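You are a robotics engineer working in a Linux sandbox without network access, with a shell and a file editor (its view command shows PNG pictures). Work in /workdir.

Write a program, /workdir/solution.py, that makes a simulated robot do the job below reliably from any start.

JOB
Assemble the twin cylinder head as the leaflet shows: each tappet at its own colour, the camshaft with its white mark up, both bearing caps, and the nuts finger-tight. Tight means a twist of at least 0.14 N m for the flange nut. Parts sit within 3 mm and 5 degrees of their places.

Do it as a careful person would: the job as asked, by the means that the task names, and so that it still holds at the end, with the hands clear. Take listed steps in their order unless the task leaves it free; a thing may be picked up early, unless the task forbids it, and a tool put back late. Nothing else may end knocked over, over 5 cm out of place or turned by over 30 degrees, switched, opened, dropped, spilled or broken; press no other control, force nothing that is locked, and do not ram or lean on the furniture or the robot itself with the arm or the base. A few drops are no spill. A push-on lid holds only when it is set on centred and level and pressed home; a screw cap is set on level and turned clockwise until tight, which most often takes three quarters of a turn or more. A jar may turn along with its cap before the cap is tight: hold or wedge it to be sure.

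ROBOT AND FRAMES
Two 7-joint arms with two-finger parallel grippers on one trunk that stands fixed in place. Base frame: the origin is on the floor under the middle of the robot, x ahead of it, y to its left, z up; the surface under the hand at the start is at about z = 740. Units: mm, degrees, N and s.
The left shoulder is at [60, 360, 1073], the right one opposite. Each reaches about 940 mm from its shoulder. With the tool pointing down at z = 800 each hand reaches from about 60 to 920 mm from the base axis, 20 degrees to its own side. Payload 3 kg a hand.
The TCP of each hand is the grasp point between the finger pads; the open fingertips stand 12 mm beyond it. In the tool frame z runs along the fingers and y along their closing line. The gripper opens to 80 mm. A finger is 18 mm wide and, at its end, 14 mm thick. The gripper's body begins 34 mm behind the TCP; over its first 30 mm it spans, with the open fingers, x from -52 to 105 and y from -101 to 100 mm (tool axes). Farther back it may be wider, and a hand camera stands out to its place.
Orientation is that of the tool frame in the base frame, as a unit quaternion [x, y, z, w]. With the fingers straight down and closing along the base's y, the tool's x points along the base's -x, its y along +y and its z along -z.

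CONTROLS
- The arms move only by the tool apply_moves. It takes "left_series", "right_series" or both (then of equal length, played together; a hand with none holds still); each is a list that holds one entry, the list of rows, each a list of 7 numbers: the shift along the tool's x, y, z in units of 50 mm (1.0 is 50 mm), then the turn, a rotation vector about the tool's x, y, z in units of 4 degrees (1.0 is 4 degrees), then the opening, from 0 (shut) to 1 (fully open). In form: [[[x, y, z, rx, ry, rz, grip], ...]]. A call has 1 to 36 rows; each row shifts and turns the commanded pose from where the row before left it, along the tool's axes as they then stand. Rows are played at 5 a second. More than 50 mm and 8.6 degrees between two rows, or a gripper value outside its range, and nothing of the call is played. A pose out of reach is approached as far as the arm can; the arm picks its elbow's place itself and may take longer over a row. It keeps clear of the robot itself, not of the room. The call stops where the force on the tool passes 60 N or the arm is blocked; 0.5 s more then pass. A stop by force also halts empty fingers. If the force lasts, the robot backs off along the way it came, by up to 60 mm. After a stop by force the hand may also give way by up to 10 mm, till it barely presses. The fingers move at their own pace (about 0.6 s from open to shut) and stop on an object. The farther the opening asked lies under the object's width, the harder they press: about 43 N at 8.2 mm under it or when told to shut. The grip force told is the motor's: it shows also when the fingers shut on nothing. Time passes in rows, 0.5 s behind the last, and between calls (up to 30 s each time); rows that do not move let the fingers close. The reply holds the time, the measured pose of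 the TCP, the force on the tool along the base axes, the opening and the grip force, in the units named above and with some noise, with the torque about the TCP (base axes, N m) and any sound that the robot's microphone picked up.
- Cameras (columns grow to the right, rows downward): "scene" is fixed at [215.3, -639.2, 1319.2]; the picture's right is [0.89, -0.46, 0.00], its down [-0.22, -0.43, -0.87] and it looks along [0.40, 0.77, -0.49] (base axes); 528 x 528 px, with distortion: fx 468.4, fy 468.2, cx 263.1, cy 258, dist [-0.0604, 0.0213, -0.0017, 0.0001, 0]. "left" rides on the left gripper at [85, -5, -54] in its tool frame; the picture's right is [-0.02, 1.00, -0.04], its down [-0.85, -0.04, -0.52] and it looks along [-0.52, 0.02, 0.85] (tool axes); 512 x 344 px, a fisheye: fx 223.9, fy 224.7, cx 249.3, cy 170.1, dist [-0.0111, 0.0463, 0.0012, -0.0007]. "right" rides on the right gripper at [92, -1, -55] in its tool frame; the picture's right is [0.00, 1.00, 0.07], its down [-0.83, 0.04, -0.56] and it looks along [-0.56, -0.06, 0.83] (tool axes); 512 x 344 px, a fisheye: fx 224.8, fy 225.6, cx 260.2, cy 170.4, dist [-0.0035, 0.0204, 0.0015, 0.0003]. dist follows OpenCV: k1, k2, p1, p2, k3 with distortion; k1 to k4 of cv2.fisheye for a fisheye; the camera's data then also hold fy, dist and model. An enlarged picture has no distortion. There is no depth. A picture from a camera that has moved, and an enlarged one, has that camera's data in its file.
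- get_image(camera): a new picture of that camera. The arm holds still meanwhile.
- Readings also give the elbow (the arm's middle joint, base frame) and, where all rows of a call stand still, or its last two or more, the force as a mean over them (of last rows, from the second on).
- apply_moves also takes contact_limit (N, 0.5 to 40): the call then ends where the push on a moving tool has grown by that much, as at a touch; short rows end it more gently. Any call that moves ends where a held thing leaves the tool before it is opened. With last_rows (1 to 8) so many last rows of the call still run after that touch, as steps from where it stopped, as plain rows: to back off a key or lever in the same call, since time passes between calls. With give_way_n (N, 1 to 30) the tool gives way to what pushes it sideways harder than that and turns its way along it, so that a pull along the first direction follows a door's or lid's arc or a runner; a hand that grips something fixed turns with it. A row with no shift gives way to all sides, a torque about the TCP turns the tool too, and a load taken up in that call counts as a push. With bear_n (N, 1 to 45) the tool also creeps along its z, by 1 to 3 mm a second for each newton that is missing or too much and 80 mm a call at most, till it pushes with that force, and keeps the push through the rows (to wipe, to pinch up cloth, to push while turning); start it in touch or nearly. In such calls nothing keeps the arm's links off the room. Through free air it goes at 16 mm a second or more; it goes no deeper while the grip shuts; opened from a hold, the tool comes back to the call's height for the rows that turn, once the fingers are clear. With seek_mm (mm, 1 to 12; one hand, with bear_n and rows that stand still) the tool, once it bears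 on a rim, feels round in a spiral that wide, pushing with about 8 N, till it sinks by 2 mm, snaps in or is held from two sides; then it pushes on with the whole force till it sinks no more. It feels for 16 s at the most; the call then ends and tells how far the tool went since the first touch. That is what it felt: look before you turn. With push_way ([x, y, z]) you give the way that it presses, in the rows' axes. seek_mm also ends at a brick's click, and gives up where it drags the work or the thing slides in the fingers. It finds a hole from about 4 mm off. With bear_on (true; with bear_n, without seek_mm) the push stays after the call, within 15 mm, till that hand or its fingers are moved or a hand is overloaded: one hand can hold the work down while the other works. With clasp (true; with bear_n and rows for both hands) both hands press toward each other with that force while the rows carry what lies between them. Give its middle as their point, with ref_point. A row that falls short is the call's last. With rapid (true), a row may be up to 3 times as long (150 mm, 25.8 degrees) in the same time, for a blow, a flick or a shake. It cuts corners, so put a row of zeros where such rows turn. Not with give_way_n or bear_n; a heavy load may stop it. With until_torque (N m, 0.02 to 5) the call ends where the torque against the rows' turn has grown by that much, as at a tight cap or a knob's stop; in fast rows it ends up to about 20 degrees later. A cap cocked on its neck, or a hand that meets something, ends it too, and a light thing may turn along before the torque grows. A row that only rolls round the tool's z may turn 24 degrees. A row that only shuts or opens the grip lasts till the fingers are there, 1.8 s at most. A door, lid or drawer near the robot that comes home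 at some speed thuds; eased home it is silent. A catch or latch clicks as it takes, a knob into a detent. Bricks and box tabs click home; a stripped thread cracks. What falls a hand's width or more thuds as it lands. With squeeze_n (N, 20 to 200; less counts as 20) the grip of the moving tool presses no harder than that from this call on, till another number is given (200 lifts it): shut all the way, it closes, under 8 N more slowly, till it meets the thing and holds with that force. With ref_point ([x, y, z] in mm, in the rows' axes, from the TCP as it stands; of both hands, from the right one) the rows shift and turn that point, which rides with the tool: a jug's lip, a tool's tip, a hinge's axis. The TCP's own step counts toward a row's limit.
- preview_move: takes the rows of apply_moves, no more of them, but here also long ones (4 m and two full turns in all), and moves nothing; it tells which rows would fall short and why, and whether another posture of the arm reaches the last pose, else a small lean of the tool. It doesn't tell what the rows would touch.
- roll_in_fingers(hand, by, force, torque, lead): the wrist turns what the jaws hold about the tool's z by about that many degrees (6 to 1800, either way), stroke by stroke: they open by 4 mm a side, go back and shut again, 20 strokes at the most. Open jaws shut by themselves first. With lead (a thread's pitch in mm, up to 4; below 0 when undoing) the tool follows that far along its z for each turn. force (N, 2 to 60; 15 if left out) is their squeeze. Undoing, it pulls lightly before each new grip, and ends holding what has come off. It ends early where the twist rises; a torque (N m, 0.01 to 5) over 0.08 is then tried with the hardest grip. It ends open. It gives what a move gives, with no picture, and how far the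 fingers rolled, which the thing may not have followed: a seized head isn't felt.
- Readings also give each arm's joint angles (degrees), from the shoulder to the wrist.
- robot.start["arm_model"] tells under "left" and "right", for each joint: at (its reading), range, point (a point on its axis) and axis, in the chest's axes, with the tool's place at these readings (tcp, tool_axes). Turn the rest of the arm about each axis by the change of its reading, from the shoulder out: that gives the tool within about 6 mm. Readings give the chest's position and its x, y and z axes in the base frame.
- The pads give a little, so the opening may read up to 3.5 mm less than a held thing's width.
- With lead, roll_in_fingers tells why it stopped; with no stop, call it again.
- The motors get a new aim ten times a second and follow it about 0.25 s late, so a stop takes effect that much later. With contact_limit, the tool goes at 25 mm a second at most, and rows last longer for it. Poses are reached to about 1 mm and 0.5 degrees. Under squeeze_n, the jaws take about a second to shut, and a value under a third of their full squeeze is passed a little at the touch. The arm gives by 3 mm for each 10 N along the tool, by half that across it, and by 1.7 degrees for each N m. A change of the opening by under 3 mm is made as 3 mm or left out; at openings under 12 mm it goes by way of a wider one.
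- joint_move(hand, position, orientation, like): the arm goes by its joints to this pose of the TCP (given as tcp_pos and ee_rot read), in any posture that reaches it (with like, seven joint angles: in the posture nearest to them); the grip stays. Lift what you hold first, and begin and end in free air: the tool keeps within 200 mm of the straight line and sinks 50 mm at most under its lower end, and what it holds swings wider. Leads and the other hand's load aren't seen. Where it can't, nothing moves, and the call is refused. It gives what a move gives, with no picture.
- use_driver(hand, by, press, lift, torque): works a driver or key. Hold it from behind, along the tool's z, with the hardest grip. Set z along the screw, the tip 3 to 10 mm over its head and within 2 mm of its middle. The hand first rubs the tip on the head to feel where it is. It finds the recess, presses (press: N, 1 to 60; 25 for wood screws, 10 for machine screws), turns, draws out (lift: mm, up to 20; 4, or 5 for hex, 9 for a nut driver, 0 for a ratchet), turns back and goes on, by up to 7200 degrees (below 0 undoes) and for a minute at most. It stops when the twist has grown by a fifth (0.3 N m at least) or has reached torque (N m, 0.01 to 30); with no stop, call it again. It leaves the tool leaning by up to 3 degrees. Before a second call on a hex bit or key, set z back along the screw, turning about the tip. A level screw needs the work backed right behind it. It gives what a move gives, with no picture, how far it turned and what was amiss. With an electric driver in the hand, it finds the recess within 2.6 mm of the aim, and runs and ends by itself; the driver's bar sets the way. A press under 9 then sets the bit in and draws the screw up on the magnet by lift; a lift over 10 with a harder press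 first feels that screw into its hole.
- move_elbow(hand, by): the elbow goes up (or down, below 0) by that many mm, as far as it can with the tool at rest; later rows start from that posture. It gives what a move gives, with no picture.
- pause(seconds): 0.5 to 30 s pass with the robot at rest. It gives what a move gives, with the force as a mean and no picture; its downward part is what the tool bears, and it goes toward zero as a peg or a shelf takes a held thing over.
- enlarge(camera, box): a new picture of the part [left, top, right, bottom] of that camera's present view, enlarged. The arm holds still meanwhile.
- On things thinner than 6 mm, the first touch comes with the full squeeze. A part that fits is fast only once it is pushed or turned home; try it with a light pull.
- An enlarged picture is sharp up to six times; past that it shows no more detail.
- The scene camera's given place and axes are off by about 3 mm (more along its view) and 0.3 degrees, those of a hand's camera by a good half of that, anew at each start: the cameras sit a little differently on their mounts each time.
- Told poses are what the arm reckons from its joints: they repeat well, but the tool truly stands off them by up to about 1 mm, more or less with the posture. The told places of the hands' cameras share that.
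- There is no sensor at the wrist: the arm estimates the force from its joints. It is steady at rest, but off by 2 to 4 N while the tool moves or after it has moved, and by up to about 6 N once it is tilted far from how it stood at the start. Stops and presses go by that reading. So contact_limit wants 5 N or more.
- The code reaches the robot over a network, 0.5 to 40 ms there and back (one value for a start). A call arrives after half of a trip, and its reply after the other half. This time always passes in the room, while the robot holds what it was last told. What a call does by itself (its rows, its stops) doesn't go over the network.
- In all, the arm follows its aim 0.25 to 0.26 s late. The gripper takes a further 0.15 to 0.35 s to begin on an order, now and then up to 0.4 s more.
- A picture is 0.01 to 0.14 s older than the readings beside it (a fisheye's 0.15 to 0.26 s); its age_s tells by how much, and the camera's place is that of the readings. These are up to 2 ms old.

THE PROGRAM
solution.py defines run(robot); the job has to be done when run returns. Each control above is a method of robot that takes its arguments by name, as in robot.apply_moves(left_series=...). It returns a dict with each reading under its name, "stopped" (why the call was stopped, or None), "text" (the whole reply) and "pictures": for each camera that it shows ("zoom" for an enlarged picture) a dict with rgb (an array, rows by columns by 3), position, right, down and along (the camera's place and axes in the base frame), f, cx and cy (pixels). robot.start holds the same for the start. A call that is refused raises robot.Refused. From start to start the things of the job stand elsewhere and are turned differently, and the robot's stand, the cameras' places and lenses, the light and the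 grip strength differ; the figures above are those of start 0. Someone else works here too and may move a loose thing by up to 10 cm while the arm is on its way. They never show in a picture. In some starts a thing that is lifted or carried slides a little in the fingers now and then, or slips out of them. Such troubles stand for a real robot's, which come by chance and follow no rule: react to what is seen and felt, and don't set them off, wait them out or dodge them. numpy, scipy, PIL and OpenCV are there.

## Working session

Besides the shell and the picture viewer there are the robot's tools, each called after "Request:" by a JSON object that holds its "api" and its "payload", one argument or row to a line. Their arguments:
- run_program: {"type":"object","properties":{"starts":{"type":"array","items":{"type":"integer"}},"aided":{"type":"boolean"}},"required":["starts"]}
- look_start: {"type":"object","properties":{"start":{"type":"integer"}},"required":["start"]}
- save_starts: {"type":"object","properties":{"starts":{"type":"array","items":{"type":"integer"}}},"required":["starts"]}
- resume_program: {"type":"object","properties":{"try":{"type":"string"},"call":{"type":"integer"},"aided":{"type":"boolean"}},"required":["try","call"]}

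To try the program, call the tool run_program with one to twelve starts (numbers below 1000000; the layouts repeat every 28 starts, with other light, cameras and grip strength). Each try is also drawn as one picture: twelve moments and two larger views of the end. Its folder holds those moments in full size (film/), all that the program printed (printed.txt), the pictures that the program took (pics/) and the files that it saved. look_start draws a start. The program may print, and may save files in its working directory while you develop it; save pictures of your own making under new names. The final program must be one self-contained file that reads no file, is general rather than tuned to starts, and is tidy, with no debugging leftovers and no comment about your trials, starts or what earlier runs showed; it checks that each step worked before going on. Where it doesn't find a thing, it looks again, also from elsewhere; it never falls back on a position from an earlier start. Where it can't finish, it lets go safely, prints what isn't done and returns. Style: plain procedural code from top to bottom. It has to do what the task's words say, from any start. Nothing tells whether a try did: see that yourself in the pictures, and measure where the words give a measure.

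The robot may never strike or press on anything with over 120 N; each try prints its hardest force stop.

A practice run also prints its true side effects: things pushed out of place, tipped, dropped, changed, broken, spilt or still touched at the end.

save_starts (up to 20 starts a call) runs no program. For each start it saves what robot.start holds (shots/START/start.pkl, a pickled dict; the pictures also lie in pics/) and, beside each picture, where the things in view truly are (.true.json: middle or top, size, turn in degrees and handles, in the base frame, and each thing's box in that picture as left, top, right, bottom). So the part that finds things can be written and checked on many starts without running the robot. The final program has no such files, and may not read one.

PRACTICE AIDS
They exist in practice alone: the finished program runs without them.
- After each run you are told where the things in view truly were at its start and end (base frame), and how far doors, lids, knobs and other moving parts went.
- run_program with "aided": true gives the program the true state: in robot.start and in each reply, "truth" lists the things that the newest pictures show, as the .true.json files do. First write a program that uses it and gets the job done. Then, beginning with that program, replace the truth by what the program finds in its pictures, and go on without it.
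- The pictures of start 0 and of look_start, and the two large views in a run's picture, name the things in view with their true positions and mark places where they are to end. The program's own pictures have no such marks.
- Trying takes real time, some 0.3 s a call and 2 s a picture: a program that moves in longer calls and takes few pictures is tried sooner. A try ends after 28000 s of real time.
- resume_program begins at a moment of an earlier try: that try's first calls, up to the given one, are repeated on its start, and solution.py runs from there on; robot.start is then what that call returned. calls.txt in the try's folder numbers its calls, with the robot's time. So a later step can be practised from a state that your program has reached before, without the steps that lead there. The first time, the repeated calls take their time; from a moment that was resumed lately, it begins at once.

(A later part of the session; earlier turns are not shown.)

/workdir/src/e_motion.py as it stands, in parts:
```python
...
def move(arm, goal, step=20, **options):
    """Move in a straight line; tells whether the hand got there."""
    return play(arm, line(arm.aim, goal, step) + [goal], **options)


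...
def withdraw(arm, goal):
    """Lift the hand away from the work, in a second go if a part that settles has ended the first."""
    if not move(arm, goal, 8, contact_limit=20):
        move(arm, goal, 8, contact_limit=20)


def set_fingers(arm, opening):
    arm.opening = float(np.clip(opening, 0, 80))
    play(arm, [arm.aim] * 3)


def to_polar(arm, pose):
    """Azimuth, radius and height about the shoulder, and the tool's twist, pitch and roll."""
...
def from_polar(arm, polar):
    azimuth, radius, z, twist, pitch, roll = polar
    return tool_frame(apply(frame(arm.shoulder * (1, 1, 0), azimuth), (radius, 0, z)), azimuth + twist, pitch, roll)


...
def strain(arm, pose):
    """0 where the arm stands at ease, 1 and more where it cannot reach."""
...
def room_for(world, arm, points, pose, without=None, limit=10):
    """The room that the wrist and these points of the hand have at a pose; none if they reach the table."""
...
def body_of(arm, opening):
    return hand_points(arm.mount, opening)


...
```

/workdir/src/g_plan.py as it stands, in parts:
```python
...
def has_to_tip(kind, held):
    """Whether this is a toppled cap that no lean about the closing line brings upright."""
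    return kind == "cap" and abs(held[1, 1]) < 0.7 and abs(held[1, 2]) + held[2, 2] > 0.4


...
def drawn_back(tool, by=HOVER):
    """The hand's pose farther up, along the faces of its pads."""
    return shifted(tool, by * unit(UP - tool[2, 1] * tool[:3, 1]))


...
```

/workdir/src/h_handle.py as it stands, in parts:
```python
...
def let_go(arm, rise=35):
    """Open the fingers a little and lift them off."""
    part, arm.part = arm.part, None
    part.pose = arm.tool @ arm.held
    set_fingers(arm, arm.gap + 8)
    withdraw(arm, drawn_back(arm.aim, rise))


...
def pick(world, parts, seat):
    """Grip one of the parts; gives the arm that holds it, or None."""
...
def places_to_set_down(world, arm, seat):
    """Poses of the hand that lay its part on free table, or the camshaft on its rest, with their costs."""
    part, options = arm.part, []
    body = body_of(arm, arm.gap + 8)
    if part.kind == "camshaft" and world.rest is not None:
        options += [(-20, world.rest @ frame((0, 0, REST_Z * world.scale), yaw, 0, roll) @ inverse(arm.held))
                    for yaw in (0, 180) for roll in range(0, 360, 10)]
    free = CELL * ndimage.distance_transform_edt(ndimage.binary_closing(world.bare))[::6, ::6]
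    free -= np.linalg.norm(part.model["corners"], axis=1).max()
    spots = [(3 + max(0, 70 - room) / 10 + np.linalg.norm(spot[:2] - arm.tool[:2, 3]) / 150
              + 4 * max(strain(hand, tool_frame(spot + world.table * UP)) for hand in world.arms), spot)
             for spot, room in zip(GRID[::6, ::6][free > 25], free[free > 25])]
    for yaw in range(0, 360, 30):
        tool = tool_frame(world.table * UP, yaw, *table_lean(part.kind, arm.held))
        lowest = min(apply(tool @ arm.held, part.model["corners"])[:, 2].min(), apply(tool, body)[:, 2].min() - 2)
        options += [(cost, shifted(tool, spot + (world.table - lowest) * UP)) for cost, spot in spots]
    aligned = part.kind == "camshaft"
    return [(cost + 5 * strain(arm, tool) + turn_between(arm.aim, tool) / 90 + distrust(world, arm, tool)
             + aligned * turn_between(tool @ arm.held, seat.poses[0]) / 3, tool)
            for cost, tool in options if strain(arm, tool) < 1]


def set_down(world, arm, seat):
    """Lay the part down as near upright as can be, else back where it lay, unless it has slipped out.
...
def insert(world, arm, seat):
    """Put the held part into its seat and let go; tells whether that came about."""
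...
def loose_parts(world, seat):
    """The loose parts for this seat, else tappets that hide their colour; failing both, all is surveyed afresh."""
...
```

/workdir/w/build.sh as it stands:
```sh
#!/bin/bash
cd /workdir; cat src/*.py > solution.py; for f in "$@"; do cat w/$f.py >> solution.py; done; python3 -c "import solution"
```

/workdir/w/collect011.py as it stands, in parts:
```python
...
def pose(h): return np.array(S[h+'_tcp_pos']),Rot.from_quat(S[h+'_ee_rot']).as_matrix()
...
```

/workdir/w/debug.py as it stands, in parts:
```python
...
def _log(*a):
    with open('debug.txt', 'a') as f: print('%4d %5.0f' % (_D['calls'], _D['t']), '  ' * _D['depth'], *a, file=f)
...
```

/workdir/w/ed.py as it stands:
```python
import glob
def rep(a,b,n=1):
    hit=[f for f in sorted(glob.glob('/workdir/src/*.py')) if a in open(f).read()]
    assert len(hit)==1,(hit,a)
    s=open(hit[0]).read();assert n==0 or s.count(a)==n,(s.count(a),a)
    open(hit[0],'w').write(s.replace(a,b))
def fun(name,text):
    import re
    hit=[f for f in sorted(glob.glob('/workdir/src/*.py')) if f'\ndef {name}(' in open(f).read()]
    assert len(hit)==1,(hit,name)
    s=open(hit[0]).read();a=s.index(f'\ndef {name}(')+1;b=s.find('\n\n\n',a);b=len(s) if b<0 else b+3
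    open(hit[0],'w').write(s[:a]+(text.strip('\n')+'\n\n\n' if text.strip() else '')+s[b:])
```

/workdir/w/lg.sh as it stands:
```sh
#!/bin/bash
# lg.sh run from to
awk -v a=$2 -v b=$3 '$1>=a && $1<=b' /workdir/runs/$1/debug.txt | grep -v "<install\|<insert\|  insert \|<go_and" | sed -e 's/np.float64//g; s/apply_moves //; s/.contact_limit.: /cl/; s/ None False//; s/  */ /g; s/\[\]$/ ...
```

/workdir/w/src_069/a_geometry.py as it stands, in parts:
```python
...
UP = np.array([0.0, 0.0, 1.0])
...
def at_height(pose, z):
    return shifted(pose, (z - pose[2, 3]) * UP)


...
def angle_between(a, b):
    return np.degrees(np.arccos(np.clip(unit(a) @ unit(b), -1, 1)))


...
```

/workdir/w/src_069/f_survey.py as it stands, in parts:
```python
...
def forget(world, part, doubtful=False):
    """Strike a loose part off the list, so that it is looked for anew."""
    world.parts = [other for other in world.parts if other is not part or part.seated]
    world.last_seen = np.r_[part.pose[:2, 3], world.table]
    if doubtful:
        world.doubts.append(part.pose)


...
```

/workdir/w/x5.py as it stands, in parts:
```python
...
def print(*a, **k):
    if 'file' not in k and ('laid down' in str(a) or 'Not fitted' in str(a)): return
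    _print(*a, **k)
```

```bash
cd /workdir && python3 - <<'E'
import sys; sys.path.insert(0,'w')
from ed import *
fun('let_go', '''def release_gap(arm):
    """The fingers open a little to let go, but fully to lower a cap that leans on one of them."""
    return 80 if has_to_tip(arm.part.kind, arm.held) else arm.gap + 8


def let_go(arm, rise=35):
    """Open the fingers and lift them off."""
    arm.part.pose, opening = arm.tool @ arm.held, release_gap(arm)
    arm.part = None
    set_fingers(arm, opening)
    withdraw(arm, drawn_back(arm.aim, rise))
''')
rep('''    part, options = arm.part, []
    body = body_of(arm, arm.gap + 8)''','''    part, options = arm.part, []
    body = body_of(arm, release_gap(arm))''')
rep('''    part.pose = arm.tool @ arm.held
    body = body_of(arm, arm.gap + 8)''','''    part.pose = arm.tool @ arm.held
    body = body_of(arm, release_gap(arm))''')
E
w/build.sh debug quick x12; w/lg.sh 070_start396 158 168 200
```

```text
 158 266 identify [ 572.33 -228.31 735.69] 30 -> (cap,P([ 561.9 -233.3 744.2] y120.6 t179.7)) [1.9s]
 158 266 <survey -> None [2.2s]
 158 266 pick ({cap P([ 561.9 -233.3 744.2] y120.6 t179.7) False None}) seat
 159 266 plan_grip ({cap P([ 561.9 -233.3 744.2] y120.6 t179.7) False None}) seat -> right P([ 536.1 -250. 755.9] y50.6 t156.0) w36.2 c64.9 [4.3s]
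 160 277 travel right P([ 536.3 -250.2 815.9] y50.6 t156.0) -> True 
 161 277 identify [ 561.91 -233.3 734.86] 10 -> (cap,P([ 561.6 -234.8 744.8] y120.5 t180.0)) 
 161 277 refit cap 0.61 (([-0.18,-0.18,0.19]),([0.,0.04,0.04]))
 161 277 look_again right {cap P([ 561.9 -233.3 744.2] y120.6 t179.7) False None} -> True 
 162 277 plan_grip ({cap P([ 561.4 -235. 745. ] y120.5 t179.9) False None}) seat -> right P([ 535.5 -251.6 756.5] y50.5 t156.0) w36.2 c63.4 [3.5s]
 163 283 travel right P([ 535.6 -251.6 816.5] y50.5 t156.0) -> True 
 165 288 shut 21.4 66.4
 166 288 refit cap 0.48 (([-0.24,0.4,-6.38]),([1.1,0.76,-0.78]))
 166 288 measure_held right -> True 
 166 288 <pick -> right [9.1s]
 166 288 line_up right seat
 166 288 <line_up -> None 
 166 288 set_down right seat
 168 290 * {} [534.6, -254.5, 811.0] F [1.1, 1.1, 0.0] gap 0.0 ['stopped in row 6 (right hand): the held thing left the tool; the commanded pose is now the measured one']
 168 290 travel right P([ 400. -410. 831.5] y60.0 t117.6) -> False 
 168 290 forget {cap P([ 555.2 -227.6 745.5] y139.5 t179.0) False None} -> None 
 168 290 <set_down -> None 
 168 290 survey 
 168 290 go_and_see [ 555.16 -227.58 1155.69] [ 555.16 -227.58 735.69]
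```

Request:
{"api": "run_program", "payload": {
  "starts": [424,412,396,397],
  "aided": true
}}

```text
start 424: the program ran to its end; ended at 289 s after 185 calls; force stops 0; side effects: none; picture: runs/071_start424/film.png
truly, at the start (base frame, mm): red tappet middle [446.0, 315.0, 748.0], turned -48.0 degrees; yellow tappet middle [399.0, 47.0, 748.0], turned 115.0 degrees; green tappet middle [511.0, 170.0, 748.0], turned -72.0 degrees; blue tappet middle [440.0, 173.0, 748.0], turned 15.0 degrees; camshaft middle [338.0, -19.0, 769.0], turned -95.0 degrees; bearing cap middle [648.0, -156.0, 744.0], turned -168.0 degrees; bearing cap middle [578.0, -307.0, 744.0], turned 167.0 degrees; flange nut middle [413.0, -253.0, 742.0], turned 57.0 degrees; flange nut middle [430.0, -299.0, 742.0], turned 140.0 degrees; flange nut middle [331.0, -304.0, 742.0], turned 34.0 degrees; flange nut middle [482.0, -327.0, 742.0], turned 178.0 degrees; leaflet middle [808.0, -228.0, 869.0], turned -102.0 degrees
truly, at the end (base frame, mm): red tappet middle [446.0, 315.0, 748.0], turned -48.0 degrees; yellow tappet middle [399.0, 47.0, 748.0], turned 115.0 degrees; green tappet middle [511.0, 170.0, 748.0], turned -72.0 degrees; blue tappet middle [440.0, 173.0, 748.0], turned 15.0 degrees; camshaft middle [518.0, -35.0, 856.0], turned -95.0 degrees; bearing cap middle [524.0, 49.0, 865.0], turned -95.0 degrees; bearing cap middle [508.0, -145.0, 865.0], turned -95.0 degrees; flange nut middle [413.0, -253.0, 742.0], turned 57.0 degrees; flange nut middle [430.0, -299.0, 742.0], turned 140.0 degrees; flange nut middle [331.0, -304.0, 742.0], turned 34.0 degrees; flange nut middle [482.0, -327.0, 742.0], turned 178.0 degrees
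dropped [0, 180]
dropped [0, 0]
Not fitted: red tappet, yellow tappet, green tappet, blue tappet, nut, nut, nut, nut
TRUE tap4 322.0/0 cam1 2.5/0 cap2 2.3/0 nut4 258.2/0
real 347 cpu 77

start 412: the program ran to its end; ended at 479 s after 251 calls; force stops 0; side effects: none; picture: runs/071_start412/film.png
truly, at the start (base frame, mm): red tappet middle [484.0, 466.0, 749.0], turned 44.0 degrees; yellow tappet middle [599.0, 623.0, 749.0], turned 161.0 degrees; green tappet middle [591.0, 486.0, 749.0], turned 67.0 degrees; blue tappet middle [476.0, 397.0, 749.0], turned -35.0 degrees; camshaft middle [544.0, 202.0, 770.0], turned -85.0 degrees; bearing cap middle [682.0, -61.0, 744.0], turned -59.0 degrees; bearing cap middle [881.0, -159.0, 744.0], turned 11.0 degrees; flange nut middle [583.0, -74.0, 742.0], turned 97.0 degrees; flange nut middle [519.0, -152.0, 742.0], turned 134.0 degrees; flange nut middle [568.0, 38.0, 742.0], turned -103.0 degrees; flange nut middle [552.0, -49.0, 742.0], turned -176.0 degrees
truly, at the end (base frame, mm): red tappet middle [484.0, 466.0, 749.0], turned 44.0 degrees; yellow tappet middle [599.0, 623.0, 749.0], turned 161.0 degrees; green tappet middle [591.0, 486.0, 749.0], turned 67.0 degrees; blue tappet middle [476.0, 397.0, 749.0], turned -35.0 degrees; camshaft middle [723.0, 218.0, 861.0], turned -85.0 degrees; bearing cap middle [734.0, 102.0, 871.0], turned 94.0 degrees; bearing cap middle [715.0, 305.0, 871.0], turned 94.0 degrees; flange nut middle [583.0, -74.0, 742.0], turned 97.0 degrees; flange nut middle [519.0, -152.0, 742.0], turned 134.0 degrees; flange nut middle [568.0, 38.0, 742.0], turned -103.0 degrees; flange nut middle [552.0, -49.0, 742.0], turned -176.0 degrees
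dropped []
A cap does not show where it was seen before.
A cap was laid down for a new grip.
   was 0 held 35 gap 21.1 | dropped [90, 0]
A cap was laid down for a new grip.
   was 90 held 90 gap 19.2 | Not fitted: red tappet, yellow tappet, green tappet, blue tappet, nut, nut, nut, nut
TRUE tap4 424.3/0 cam1 1.5/0 cap2 1.7/0 nut4 344.3/0
real 506 cpu 97 pick@114 pick@117

start 396: the program ran to its end; ended at 265 s after 179 calls; force stops 0; side effects: none; picture: runs/071_start396/film.png
truly, at the start (base frame, mm): red tappet middle [446.0, 315.0, 748.0], turned -48.0 degrees; yellow tappet middle [399.0, 47.0, 748.0], turned 115.0 degrees; green tappet middle [511.0, 170.0, 748.0], turned -72.0 degrees; blue tappet middle [440.0, 173.0, 748.0], turned 15.0 degrees; camshaft middle [338.0, -19.0, 769.0], turned -95.0 degrees; bearing cap middle [648.0, -156.0, 744.0], turned -168.0 degrees; bearing cap middle [578.0, -307.0, 744.0], turned 167.0 degrees; flange nut middle [413.0, -253.0, 742.0], turned 57.0 degrees; flange nut middle [430.0, -299.0, 742.0], turned 140.0 degrees; flange nut middle [331.0, -304.0, 742.0], turned 34.0 degrees; flange nut middle [482.0, -327.0, 742.0], turned 178.0 degrees; leaflet middle [808.0, -228.0, 869.0], turned -102.0 degrees; cam lube tub middle [848.0, -540.0, 786.0], turned -80.0 degrees
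truly, at the end (base frame, mm): red tappet middle [446.0, 315.0, 748.0], turned -48.0 degrees; yellow tappet middle [399.0, 47.0, 748.0], turned 115.0 degrees; green tappet middle [511.0, 170.0, 748.0], turned -72.0 degrees; blue tappet middle [440.0, 173.0, 748.0], turned 15.0 degrees; camshaft middle [518.0, -34.0, 856.0], turned -95.0 degrees; bearing cap middle [509.0, -145.0, 865.0], turned -95.0 degrees; bearing cap middle [524.0, 48.0, 865.0], turned -94.0 degrees; flange nut middle [413.0, -253.0, 742.0], turned 57.0 degrees; flange nut middle [430.0, -299.0, 742.0], turned 140.0 degrees; flange nut middle [331.0, -304.0, 742.0], turned 34.0 degrees; flange nut middle [482.0, -327.0, 742.0], turned 178.0 degrees
dropped [0, 0]
dropped [0, 0]
Not fitted: red tappet, yellow tappet, green tappet, blue tappet, nut, nut, nut, nut
TRUE tap4 320.5/0 cam1 1.5/0 cap2 1.7/0 nut4 260.5/0
real 310 cpu 66

start 397: the program ran to its end; ended at 332 s after 207 calls; force stops 0; side effects: none; picture: runs/071_start397/film.png
truly, at the start (base frame, mm): red tappet middle [500.0, 197.0, 745.0], turned -166.0 degrees; yellow tappet middle [624.0, 120.0, 745.0], turned -79.0 degrees; green tappet middle [570.0, 198.0, 745.0], turned 159.0 degrees; blue tappet middle [379.0, 214.0, 745.0], turned 101.0 degrees; camshaft middle [399.0, -58.0, 767.0], turned -97.0 degrees; bearing cap middle [574.0, -330.0, 741.0], turned 150.0 degrees; bearing cap middle [495.0, -452.0, 741.0], turned -35.0 degrees; flange nut middle [433.0, -193.0, 739.0], turned 155.0 degrees; flange nut middle [309.0, -325.0, 739.0], turned 114.0 degrees; flange nut middle [330.0, -246.0, 739.0], turned -23.0 degrees; flange nut middle [379.0, -264.0, 739.0], turned 177.0 degrees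; leaflet middle [848.0, -157.0, 874.0], turned -83.0 degrees
truly, at the end (base frame, mm): red tappet middle [500.0, 197.0, 745.0], turned -166.0 degrees; yellow tappet middle [624.0, 120.0, 745.0], turned -79.0 degrees; green tappet middle [570.0, 198.0, 745.0], turned 159.0 degrees; blue tappet middle [379.0, 214.0, 745.0], turned 101.0 degrees; camshaft middle [578.0, -79.0, 857.0], turned -97.0 degrees; bearing cap middle [588.0, 6.0, 867.0], turned 83.0 degrees; bearing cap middle [563.0, -195.0, 867.0], turned -97.0 degrees; flange nut middle [433.0, -193.0, 739.0], turned 155.0 degrees; flange nut middle [309.0, -325.0, 739.0], turned 114.0 degrees; flange nut middle [330.0, -246.0, 739.0], turned -23.0 degrees; flange nut middle [379.0, -264.0, 739.0], turned 177.0 degrees
dropped [0, 90]
dropped [0, 90]
A cap was laid down for a new grip.
   was 90 held 90 gap 19.1 | A cap does not show where it was seen before.
Not fitted: red tappet, yellow tappet, green tappet, blue tappet, nut, nut, nut, nut
TRUE tap4 423.5/0 cam1 1.9/1 cap2 2.3/0 nut4 298.0/0
real 384 cpu 76 pick@162
```

```bash
cd /workdir && cat > w/x15.py <<'E'


def install(world, seat):
    if seat.kind != 'cap': return
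    rng = np.random.default_rng(int(world.head[0, 3] * 100))
    caps = sorted(loose_parts(world, seat), key=lambda p: p.pose[0, 3])
    caps[1].seated = True; n = 0
    for k in range(40):
        arm = pick(world, loose_parts(world, seat), seat)
        if arm is None: print('x', end=' '); continue
        part = arm.part; t = angle_between(part.pose[:3, 2], UP)
        if t > 30:
            print('%.0f%s' % (t, 'T' if has_to_tip('cap', arm.held) else 'e'), end=' ')
            import io, contextlib
            with contextlib.redirect_stdout(io.StringIO()) as f: set_down(world, arm, seat)
            if 'slipped' in f.getvalue(): print('slip', end=' ')
            n += 1
            continue
        print('0 |', end=' '); world.failures, world.doubts = [], []
        if n > 8: break
        p = to_polar(arm, arm.aim); p[2] += rng.uniform(85, 100); move(arm, at_height(arm.aim, p[2]))
        for _ in range(30):
            p[4] = rng.uniform(0, 15); p[5] = rng.choice([-1, 1]) * rng.uniform(48, 64)
            if room_for(world, arm, body_of(arm, 80), from_polar(arm, p)) > 9 and strain(arm, from_polar(arm, p)) < .8:
                move(arm, from_polar(arm, p)); break
        arm.part = None; set_fingers(arm, 80); move(arm, from_polar(arm, p * (1, 1, 1, 1, 0, 0))); arm.robot.pause(seconds=2); forget(world, part)
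        _log('FORCED DROP', part.kind)
    raise RuntimeError('enough')
def align_camshaft(world): pass
_EVENT = ('pick', 'travel')
E
w/build.sh debug quick x15
```

```text
(no output)
```

Request:
{"api": "run_program", "payload": {
  "starts": [424,412,392,397],
  "aided": true
}}

```text
start 424: the program ran to its end; ended at 1001 s after 475 calls; force stops 0; side effects: none; picture: runs/072_start424/film.png
truly, at the start (base frame, mm): red tappet middle [446.0, 315.0, 748.0], turned -48.0 degrees; yellow tappet middle [399.0, 47.0, 748.0], turned 115.0 degrees; green tappet middle [511.0, 170.0, 748.0], turned -72.0 degrees; blue tappet middle [440.0, 173.0, 748.0], turned 15.0 degrees; camshaft middle [338.0, -19.0, 769.0], turned -95.0 degrees; bearing cap middle [648.0, -156.0, 744.0], turned -168.0 degrees; bearing cap middle [578.0, -307.0, 744.0], turned 167.0 degrees; flange nut middle [413.0, -253.0, 742.0], turned 57.0 degrees; flange nut middle [430.0, -299.0, 742.0], turned 140.0 degrees; flange nut middle [331.0, -304.0, 742.0], turned 34.0 degrees; flange nut middle [482.0, -327.0, 742.0], turned 178.0 degrees; leaflet middle [808.0, -228.0, 869.0], turned -102.0 degrees
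truly, at the end (base frame, mm): red tappet middle [446.0, 315.0, 748.0], turned -48.0 degrees; yellow tappet middle [399.0, 47.0, 748.0], turned 115.0 degrees; green tappet middle [511.0, 170.0, 748.0], turned -72.0 degrees; blue tappet middle [440.0, 173.0, 748.0], turned 15.0 degrees; camshaft middle [338.0, -19.0, 769.0], turned -95.0 degrees; bearing cap middle [648.0, -156.0, 744.0], turned -168.0 degrees; bearing cap middle [644.0, 193.0, 744.0], turned -134.0 degrees; flange nut middle [413.0, -253.0, 742.0], turned 57.0 degrees; flange nut middle [449.0, -283.0, 742.0], turned 140.0 degrees; flange nut middle [331.0, -304.0, 742.0], turned 34.0 degrees; flange nut middle [491.0, -331.0, 742.0], turned 177.0 degrees
x A cap does not show where it was seen before.
x 0 | 90T 0 | 90T 0 | 0 | 180T 90T 0 | x x x A cap does not show where it was seen before.
x x 180T x x x x x x 90T 0 | 90T 0 | 179T 90T 0 | Stopped: enough
Not fitted: red tappet, yellow tappet, green tappet, blue tappet, camshaft, cap, cap, nut, nut, nut, nut
TRUE tap4 322.2/0 cam1 198.1/0 cap2 224.8/0 nut4 258.0/0
real 1050 cpu 211 pick@77 pick@80 pick@245 pick@252 pick@266 pick@271 travel@286 pick@287 pick@314 pick@321 pick@328 pick@336 pick@343 pick@351

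start 412: the program ran to its end; ended at 819 s after 350 calls; force stops 0; side effects: none; picture: runs/072_start412/film.png
truly, at the start (base frame, mm): red tappet middle [484.0, 466.0, 749.0], turned 44.0 degrees; yellow tappet middle [599.0, 623.0, 749.0], turned 161.0 degrees; green tappet middle [591.0, 486.0, 749.0], turned 67.0 degrees; blue tappet middle [476.0, 397.0, 749.0], turned -35.0 degrees; camshaft middle [544.0, 202.0, 770.0], turned -85.0 degrees; bearing cap middle [682.0, -61.0, 744.0], turned -59.0 degrees; bearing cap middle [881.0, -159.0, 744.0], turned 11.0 degrees; flange nut middle [583.0, -74.0, 742.0], turned 97.0 degrees; flange nut middle [519.0, -152.0, 742.0], turned 134.0 degrees; flange nut middle [568.0, 38.0, 742.0], turned -103.0 degrees; flange nut middle [552.0, -49.0, 742.0], turned -176.0 degrees
truly, at the end (base frame, mm): red tappet middle [484.0, 466.0, 749.0], turned 44.0 degrees; yellow tappet middle [599.0, 623.0, 749.0], turned 161.0 degrees; green tappet middle [591.0, 486.0, 749.0], turned 67.0 degrees; blue tappet middle [476.0, 397.0, 749.0], turned -35.0 degrees; camshaft middle [544.0, 202.0, 770.0], turned -85.0 degrees; bearing cap middle [722.0, -67.0, 744.0], turned 156.0 degrees; bearing cap middle [881.0, -159.0, 744.0], turned 11.0 degrees; flange nut middle [578.0, -72.0, 742.0], turned 101.0 degrees; flange nut middle [519.0, -152.0, 742.0], turned 134.0 degrees; flange nut middle [568.0, 38.0, 742.0], turned -103.0 degrees; flange nut middle [552.0, -49.0, 742.0], turned -176.0 degrees
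0 | 90T A cap does not show where it was seen before.
x 0 | 179T 180T 90T 0 | 179T 90T 0 | 90T 0 | 180T 90T 0 | Stopped: enough
Not fitted: red tappet, yellow tappet, green tappet, blue tappet, camshaft, cap, cap, nut, nut, nut, nut
TRUE tap4 424.3/0 cam1 200.7/0 cap2 325.9/0 nut4 344.3/0
real 812 cpu 137 pick@96

start 392: the program ran to its end; ended at 1352 s after 608 calls; force stops 0; side effects: none; picture: runs/072_start392/film.png
truly, at the start (base frame, mm): red tappet middle [542.0, 429.0, 754.0], turned 46.0 degrees; yellow tappet middle [489.0, 508.0, 754.0], turned -53.0 degrees; green tappet middle [624.0, 403.0, 754.0], turned 122.0 degrees; blue tappet middle [566.0, 330.0, 754.0], turned -146.0 degrees; camshaft middle [493.0, 134.0, 775.0], turned -95.0 degrees; bearing cap middle [655.0, -123.0, 750.0], turned -148.0 degrees; bearing cap middle [662.0, -261.0, 750.0], turned 98.0 degrees; flange nut middle [445.0, -126.0, 748.0], turned -157.0 degrees; flange nut middle [449.0, -187.0, 748.0], turned 12.0 degrees; flange nut middle [512.0, -41.0, 748.0], turned 15.0 degrees; flange nut middle [547.0, -198.0, 748.0], turned 101.0 degrees
truly, at the end (base frame, mm): red tappet middle [542.0, 429.0, 754.0], turned 46.0 degrees; yellow tappet middle [489.0, 508.0, 754.0], turned -53.0 degrees; green tappet middle [624.0, 403.0, 754.0], turned 122.0 degrees; blue tappet middle [566.0, 330.0, 754.0], turned -146.0 degrees; camshaft middle [493.0, 134.0, 775.0], turned -95.0 degrees; bearing cap middle [653.0, -69.0, 751.0], turned 71.0 degrees; bearing cap middle [662.0, -261.0, 750.0], turned 98.0 degrees; flange nut middle [445.0, -126.0, 748.0], turned -157.0 degrees; flange nut middle [449.0, -187.0, 748.0], turned 12.0 degrees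; flange nut middle [512.0, -41.0, 748.0], turned 15.0 degrees; flange nut middle [547.0, -198.0, 748.0], turned 101.0 degrees
0 | x x x Stopped: a cap is nowhere to be seen or cannot be gripped where it lies
Not fitted: red tappet, yellow tappet, green tappet, blue tappet, camshaft, cap, cap, nut, nut, nut, nut
TRUE tap4 434.3/0 cam1 202.1/0 cap2 293.1/90 nut4 304.3/0
real 1617 cpu 668 pick@82 pick@89 pick@96

start 397: the program ran to its end; ended at 1991 s after 1135 calls; force stops 0; side effects: ch cap1 on the floor; picture: runs/072_start397/film.png
truly, at the start (base frame, mm): red tappet middle [500.0, 197.0, 745.0], turned -166.0 degrees; yellow tappet middle [624.0, 120.0, 745.0], turned -79.0 degrees; green tappet middle [570.0, 198.0, 745.0], turned 159.0 degrees; blue tappet middle [379.0, 214.0, 745.0], turned 101.0 degrees; camshaft middle [399.0, -58.0, 767.0], turned -97.0 degrees; bearing cap middle [574.0, -330.0, 741.0], turned 150.0 degrees; bearing cap middle [495.0, -452.0, 741.0], turned -35.0 degrees; flange nut middle [433.0, -193.0, 739.0], turned 155.0 degrees; flange nut middle [309.0, -325.0, 739.0], turned 114.0 degrees; flange nut middle [330.0, -246.0, 739.0], turned -23.0 degrees; flange nut middle [379.0, -264.0, 739.0], turned 177.0 degrees; leaflet middle [848.0, -157.0, 874.0], turned -83.0 degrees
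truly, at the end (base frame, mm): red tappet middle [500.0, 197.0, 745.0], turned -166.0 degrees; yellow tappet middle [624.0, 120.0, 745.0], turned -79.0 degrees; green tappet middle [570.0, 198.0, 745.0], turned 159.0 degrees; blue tappet middle [379.0, 214.0, 745.0], turned 101.0 degrees; camshaft middle [399.0, -58.0, 767.0], turned -97.0 degrees; bearing cap middle [574.0, -330.0, 741.0], turned 150.0 degrees; flange nut middle [428.0, -190.0, 739.0], turned 152.0 degrees; flange nut middle [309.0, -325.0, 739.0], turned 114.0 degrees; flange nut middle [330.0, -246.0, 739.0], turned -23.0 degrees; flange nut middle [379.0, -264.0, 739.0], turned 177.0 degrees
0 | 0 | 90T 0 | 180T 90T 0 | 180T x 90T 0 | x A cap does not show where it was seen before.
x 0 | 0 | x x A cap does not show where it was seen before.
x A cap does not show where it was seen before.
x Stopped: a cap is nowhere to be seen or cannot be gripped where it lies
Not fitted: red tappet, yellow tappet, green tappet, blue tappet, camshaft, cap, cap, nut, nut, nut, nut
TRUE tap4 423.7/0 cam1 199.6/0 cap2 934.7/0 nut4 298.1/0
real 2428 cpu 896 pick@208 pick@251 pick@254 pick@674 pick@683 pick@687 pick@717
```

```bash
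cd /workdir && w/lg.sh 072_start392 72 104 190 | grep -v "look_again\|travel\| pick (\|survey" | head -50; echo; w/lg.sh 072_start397 240 256 190 | grep -v "look_again\|travel\| pick (\|survey" | head -30;  echo; w/lg.sh 072_start397 660 690 190 | grep -v "look_again\|travel\| pick (\|survey" | head -40
```

```text
 73 123 * pause {'seconds': 2} [329.9, -519.7, 1122.8] F [0.2, 0.3, -0.4] gap 80.0 
 73 123 forget {cap P([ 655.4 -122. 750.2] y32.5 t0.9) False None} -> None 
 73 123 FORCED DROP cap
 73 123 go_and_see [ 655.37 -121.98 1162.85] [ 655.37 -121.98 742.85]
 79 138 identify [631.42 -64.66 742.85] 30 -> (cap,P([654.1 -69.3 752.8] y73.1 t90.0)) [1.5s]
 80 138 plan_grip ({cap P([654.1 -69.3 752.8] y73.1 t90.0) False None}) seat -> right P([677.1 -79.4 763.2] y-51.9 t146.0) w41.1 c62.1 [2.3s]
 82 146 identify [654.07 -69.34 742.3 ] 10 -> (cap,P([652.8 -68.7 751.2] y73.0 t89.8)) 
 82 146 refit cap 0.70 (([0.,-0.09,-0.6]),([0.17,0.07,0.02]))
 82 146 forget {cap P([652.8 -68.8 750.6] y73.0 t89.9) False None} doubtful=True -> None 
 82 146 plan_grip ({cap P([652.8 -68.8 750.6] y73.0 t89.9) False None}) seat -> None [2.4s]
 82 146 <pick -> None [5.4s]
 82 146 go_and_see [ 652.75 -68.77 1162.85] [652.75 -68.77 742.85]
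 86 152 identify [671.8 -74. 742.85] 30 -> (cap,P([653.7 -69. 752.9] y73.0 t89.9)) [1.4s]
 87 152 plan_grip ({cap P([653.7 -69. 752.9] y73.0 t89.9) False None}) seat -> right P([679.8 -83. 762.1] y-52.0 t138.0) w41.2 c63.4 [2.4s]
 89 160 identify [653.66 -69.03 742.39] 10 -> (cap,P([652.8 -68.9 751.4] y73.1 t89.4)) 
 89 160 refit cap 0.72 (([-0.13,-0.05,-0.77]),([0.08,0.17,-0.01]))
 89 160 forget {cap P([652.6 -68.9 750.7] y73.1 t89.5) False None} doubtful=True -> None 
 89 160 plan_grip ({cap P([652.6 -68.9 750.7] y73.1 t89.5) False None}) seat -> None [2.7s]
 89 160 <pick -> None [6.0s]
 89 160 go_and_see [ 652.64 -68.91 1162.85] [652.64 -68.91 742.85]
 93 167 identify [672.92 -73.2 742.85] 30 -> (cap,P([653.7 -68.6 752.9] y73.0 t90.0)) [1.6s]
 94 167 plan_grip ({cap P([653.7 -68.6 752.9] y73.0 t90.0) False None}) seat -> right P([679.2 -81.8 762.9] y-52.0 t146.0) w41.1 c64.3 [2.5s]
 96 175 identify [653.7 -68.64 742.44] 10 -> (cap,P([652.7 -69.2 752. ] y73.2 t89.5)) 
 96 175 refit cap 0.69 (([-0.18,-0.1,-1.04]),([0.29,0.2,-0.07]))
 96 175 forget {cap P([652.5 -69.3 750.9] y73.1 t89.7) False None} doubtful=True -> None 
 96 175 plan_grip ({cap P([652.5 -69.3 750.9] y73.1 t89.7) False None}) seat -> None [3.0s]
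 96 175 <pick -> None [6.3s]
 96 175 go_and_see [ 652.53 -69.25 1162.85] [652.53 -69.25 742.85]
 100 182 identify [656.16 -66.27 742.85] 30 -> (cap,P([653.9 -69. 753.3] y73.0 t90.0)) [1.6s]
 101 182 identify [631.81 -63.94 742.85] 30 -> (cap,P([653.8 -68.9 752.9] y73.0 t89.9)) [1.6s]
 102 182 identify [697.43 -81.22 742.85] 30 -> (cap,P([661.8 -71.4 753.3] y73.0 t90.1)) [1.6s]
 103 182 identify [ 711.31 -257.41 742.85] 30 -> None [1.3s]
 104 182 identify [ 468.42 -127.2 742.85] 30 -> None [1.3s]

 242 467 identify [ 352.92 -323.06 731.97] 30 -> (cap,P([ 381.3 -330.6 741. ] y73.7 t0.5)) [1.7s]
 243 467 plan_grip ({cap P([ 381.3 -330.6 741. ] y73.7 t0.5) False None}) seat -> right P([ 382.6 -331.1 751.4] y-16.3 t168.0) w31.3 c0.7 
 245 473 identify [ 381.32 -330.6 731.14] 10 -> (cap,P([ 382.9 -331.6 739.9] y73.7 t0.2)) 
 245 473 refit cap 0.71 (([0.16,-0.06,-0.31]),([-0.06,-0.2,0.01]))
 246 473 plan_grip ({cap P([ 383.1 -331.6 739.6] y73.7 t0.2) False None}) seat -> right P([ 384.3 -332. 750. ] y-16.3 t168.0) w31.3 c0.2 
 249 480 shut 0.0 49.6
 249 480 measure_held right -> False 
 249 480 measure_held right -> False 
 251 486 <pick -> None [1.7s]
 252 486 plan_grip ({cap P([ 383.1 -331.6 739.6] y73.7 t0.2) False None}) seat -> right P([ 388.8 -333.4 750.6] y-16.3 t138.0) w31.3 c2.5 
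 254 488 identify [ 383.06 -331.63 729.92] 10 -> None 
 254 488 refit cap 0.00 None
 254 488 forget {cap P([ 383.1 -331.6 739.6] y73.7 t0.2) False None} doubtful=True -> None 
 254 488 <pick -> None 
 254 488 go_and_see [ 383.06 -331.63 1151.97] [ 383.06 -331.63 731.97]

 662 1170 identify [377.58 219.93 731.97] 30 -> (tappet,P([378.3 214.8 746.3] y0.7 t0.3)) [1.5s]
 663 1170 identify [577.34 203.19 731.97] 30 -> (tappet,P([568.7 198.6 745.9] y0.1 t0.2)) [1.8s]
 664 1170 identify [503.93 203.12 731.97] 30 -> (tappet,P([498.2 197.9 746.3] y-0.1 t0.3)) [1.5s]
 665 1170 plan_grip ({cap P([ 598.3 -244.2 781.9] y-85.9 t88.9) False None}) seat -> right P([ 597.8 -251.7 787. ] y-97.9 t124.8) w31.3 c10.1 
 667 1181 identify [ 598.32 -244.21 741.43] 10 -> None 
 667 1181 refit cap 0.49 (([4.69,1.11,-0.1]),([-0.1,0.02,0.24]))
 668 1181 plan_grip ({cap P([ 603. -243.1 781.8] y-84.6 t88.8) False None}) seat -> right P([ 602.5 -250.6 786.9] y-97.6 t124.8) w31.3 c8.6 
 672 1190 shut 0.0 44.7
 672 1190 measure_held right -> False 
 672 1190 measure_held right -> False 
 674 1195 <pick -> None [1.5s]
 675 1195 plan_grip ({cap P([ 603. -243.1 781.8] y-84.6 t88.8) False None}) seat -> right P([ 602.5 -250.6 786.9] y-97.6 t124.8) w31.3 c11.6 
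 677 1196 identify [ 603.01 -243.1 741.31] 10 -> None 
 677 1196 refit cap 0.51 (([4.73,-0.45,0.01]),([-0.01,0.02,0.09]))
 678 1196 plan_grip ({cap P([ 607.7 -243.6 781.8] y-84.4 t88.8) False None}) seat -> right P([ 607.2 -251. 786.9] y-97.5 t124.8) w31.3 c11.6 
 681 1204 shut 0.0 49.6
 681 1204 measure_held right -> False 
 681 1204 measure_held right -> False 
 683 1209 <pick -> None [1.3s]
 684 1209 plan_grip ({cap P([ 607.7 -243.6 781.8] y-84.4 t88.8) False None}) seat -> right P([ 611.6 -250. 786.9] y-62.5 t124.8) w38.4 c14.5 
 686 1213 * {cl12} [616.7, -247.4, 846.9] F [-1.1, -0.4, -0.7] gap 38.0 ['hardest press of base, trunk or arm so far: 34 N', 'stops so far: 1']
 687 1213 identify [ 607.74 -243.56 741.32] 10 -> None 
 687 1213 refit cap 0.46 None
 687 1213 forget {cap P([ 607.7 -243.6 781.8] y-84.4 t88.8) False None} doubtful=True -> None 
 687 1213 <pick -> None [1.0s]
 687 1213 go_and_see [ 607.74 -243.56 1151.97] [ 607.74 -243.56 731.97]
```

```bash
cd /workdir && w/lg.sh 072_start397 246 252 220; sed -n '246,253p' runs/072_start397/calls.txt | cut -c1-200; ls runs/072_start397/pics | awk 'NR%40==0' | head -5; cat w/mont.py | head -20; w/lg.sh 072_start397 196 208 190 | grep -v "look_again\|travel\| pick (\|survey"
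```

```text
 246 473 plan_grip ({cap P([ 383.1 -331.6 739.6] y73.7 t0.2) False None}) seat -> right P([ 384.3 -332. 750. ] y-16.3 t168.0) w31.3 c0.2 
 247 475 travel right P([ 384.2 -332.2 810. ] y-16.3 t168.0) -> True 
 249 480 shut 0.0 49.6
 249 480 measure_held right -> False 
 249 480 measure_held right -> False 
 251 486 <pick -> None [1.7s]
 251 486 pick ({cap P([ 383.1 -331.6 739.6] y73.7 t0.2) False None}) seat[587.3 6.9 866.1]
 252 486 plan_grip ({cap P([ 383.1 -331.6 739.6] y73.7 t0.2) False None}) seat -> right P([ 388.8 -333.4 750.6] y-16.3 t138.0) w31.3 c2.5 
246 473.8 s preview_move
247 475.2 s apply_moves
248 478.9 s apply_moves
249 480.4 s apply_moves
250 481.9 s apply_moves
251 485.5 s apply_moves
252 485.8 s preview_move
253 488.2 s apply_moves
039_zoom.png
080_zoom.png
1031_zoom.png
1053_zoom.png
1083_zoom.png
import sys
from PIL import Image
def mont(files,out,cols,scale=1.0):
    ims=[Image.open(f).convert('RGB') for f in files]
    w=int(max(i.width for i in ims)*scale);h=int(max(i.height for i in ims)*scale)
    rows=(len(ims)+cols-1)//cols
    M=Image.new('RGB',(w*cols,h*rows))
    for k,i in enumerate(ims):
        M.paste(i.resize((int(i.width*scale),int(i.height*scale)),Image.LANCZOS),((k%cols)*w,(k//cols)*h))
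    M.save(out)
if __name__=='__main__':
    mont(sys.argv[4:],sys.argv[1],int(sys.argv[2]),float(sys.argv[3]))
 196 379 forget {cap P([ 474.2 -330.8 766.6] y119.4 t90.3) False None} -> None 
 196 379 <set_down -> None 
 196 379 go_and_see [ 474.21 -330.85 1151.97] [ 474.21 -330.85 731.97]
 200 387 identify [ 505.73 -326.29 731.97] 30 -> None [1.4s]
 201 387 identify [ 466.83 -335.64 731.97] 30 -> (cap,P([ 467.8 -332.5 742.3] y126.0 t90.1)) [1.5s]
 202 387 plan_grip ({cap P([ 467.8 -332.5 742.3] y126.0 t90.1) False None}) seat -> right P([ 487.6 -318.1 749.4] y36.0 t156.0) w29.2 c51.1 
 204 394 identify [ 467.83 -332.47 731.53] 10 -> (cap,P([ 469.1 -333.3 741.7] y125.9 t90.0)) 
 204 394 refit cap 0.69 (([0.03,0.01,-0.12]),([-0.08,0.03,-0.01]))
 205 394 plan_grip ({cap P([ 469.1 -333.3 741.6] y125.9 t90.1) False None}) seat -> right P([ 488.9 -318.9 748.7] y35.9 t156.0) w29.2 c51.1 
 207 401 * {cl9} [488.1, -309.4, 767.8] F [0.3, 2.4, 1.6] gap 29.0 ['hardest press of base, trunk or arm so far: 34 N', 'stops so far: 1', 'stopped in row 12 (right hand): the arm was blocke
 208 404 <pick -> None [2.4s]
```

```bash
cd /workdir && ls runs/072_start397/pics | grep -E "^2(4|5|6)[0-9]_.*png" | tr '\n' ' '; ls runs/072_start397/film | tr '\n' ' '; grep -n "heard" runs/072_start397/debug.txt | cut -c1-100 | tail -8; w/lg.sh 072_start397 225 243 190 | grep -v "look_again\|travel\| pick (\|survey";  w/lg.sh 072_start397 255 275 150 | grep -v "look_again\|travel\| pick (\|survey"
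```

```text
241_zoom.png 249_zoom.png 254_zoom.png 263_zoom.png 264_zoom.png 267_zoom.png 00_0s.png 01_53s.png 02_107s.png 03_178s.png 04_286s.png 05_448s.png 06_730s.png 07_904s.png 08_1120s.png 09_1380s.png 10_1706s.png 11_1991s.png 351: 289   549    * heard : thud
 225 435 identify [ 428.42 -384.81 731.97] 30 -> (cap,P([ 420.3 -352.4 740.3] y163.2 t2.1)) [1.9s]
 226 435 plan_grip ({cap P([ 420.3 -352.4 740.3] y163.2 t2.1) False None}) seat -> right P([ 420.6 -352.4 749.1] y73.1 t178.2) w31.3 c0.5 
 228 442 identify [ 420.34 -352.41 729.7 ] 10 -> (cap,P([ 422.2 -353.2 740.2] y163.1 t0.2)) 
 228 442 refit cap 0.72 (([-0.08,-0.2,0.28]),([-0.14,0.13,-0.02]))
 229 442 plan_grip ({cap P([ 422.1 -353.4 740.5] y163.1 t0.1) False None}) seat -> right P([ 422.1 -353.4 749.3] y73.1 t179.9) w31.3 c-0.4 
 232 450 shut 20.9 64.8
 233 450 refit cap 0.64 (([0.01,-0.04,0.07]),([0.,0.19,-0.11]))
 233 450 measure_held right -> True 
 233 450 <pick -> right [1.9s]
 238 462 * pause {'seconds': 2} [423.1, -353.1, 842.5] F [0.4, 1.2, 1.1] gap 80.0 ['hardest press of base, trunk or arm so far: 34 N', 'stops so far: 1']
 238 462 forget {cap P([ 422.1 -353.4 740.5] y163.1 t0.1) False None} -> None 
 238 462 FORCED DROP cap
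 238 462 go_and_see [ 422.13 -353.41 1151.97] [ 422.13 -353.41 731.97]
 242 467 identify [ 352.92 -323.06 731.97] 30 -> (cap,P([ 381.3 -330.6 741. ] y73.7 t0.5)) [1.7s]
 243 467 plan_grip ({cap P([ 381.3 -330.6 741. ] y73.7 t0.5) False None}) seat -> right P([ 382.6 -331.1 751.4] y-16.3 t168.0) w31.3 c0.7 
 258 492 identify [ 420.76 -170.84 731.97] 30 -> None [1.6s]
 259 492 identify [ 360.84 -407.2 731.97] 30 -> None [1.8s]
 260 492 identify [ 288.82 -381.87 731.97] 30 -> (cap,P([ 318.9 -389.4 741. ] y73.8 t0.3)) [1.8s]
 261 492 plan_grip ({cap P([ 318.9 -389.4 741. ] y73.8 t0.3) False None}) seat -> right P([ 323.7 -390.7 752.7] y-16.2 t146.0) w31.3 c1.6 
 263 502 identify [ 318.88 -389.36 731.24] 10 -> (cap,P([ 320.3 -390.2 740.5] y73.8 t0.3)) 
 263 502 refit cap 0.71 (([0.02,-0.03,-0.11]),([-0.14,-0.09,0.]))
 264 502 plan_grip ({cap P([ 320.4 -390.2 740.4] y73.8 t0.4) False None}) seat -> right P([ 325.2 -391.6 752.1] y-16.2 t146.0) w31.3 c1.4 
 267 510 shut 20.9 64.3
 268 510 refit cap 0.71 (([-0.18,-0.04,-0.37]),([0.01,0.39,0.03]))
 268 510 measure_held right -> True 
 268 510 <pick -> right [1.9s]
 273 523 * pause {'seconds': 2} [325.4, -390.9, 844.8] F [-0.6, 1.5, 0.6] gap 80.0 ['hardest press of base, trunk or arm so far: 34 N', 'stops so far:
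 273 523 forget {cap P([ 320.4 -390.2 740.4] y73.8 t0.4) False None} -> None 
 273 523 FORCED DROP cap
 273 523 go_and_see [ 320.35 -390.23 1151.97] [ 320.35 -390.23 731.97]
```

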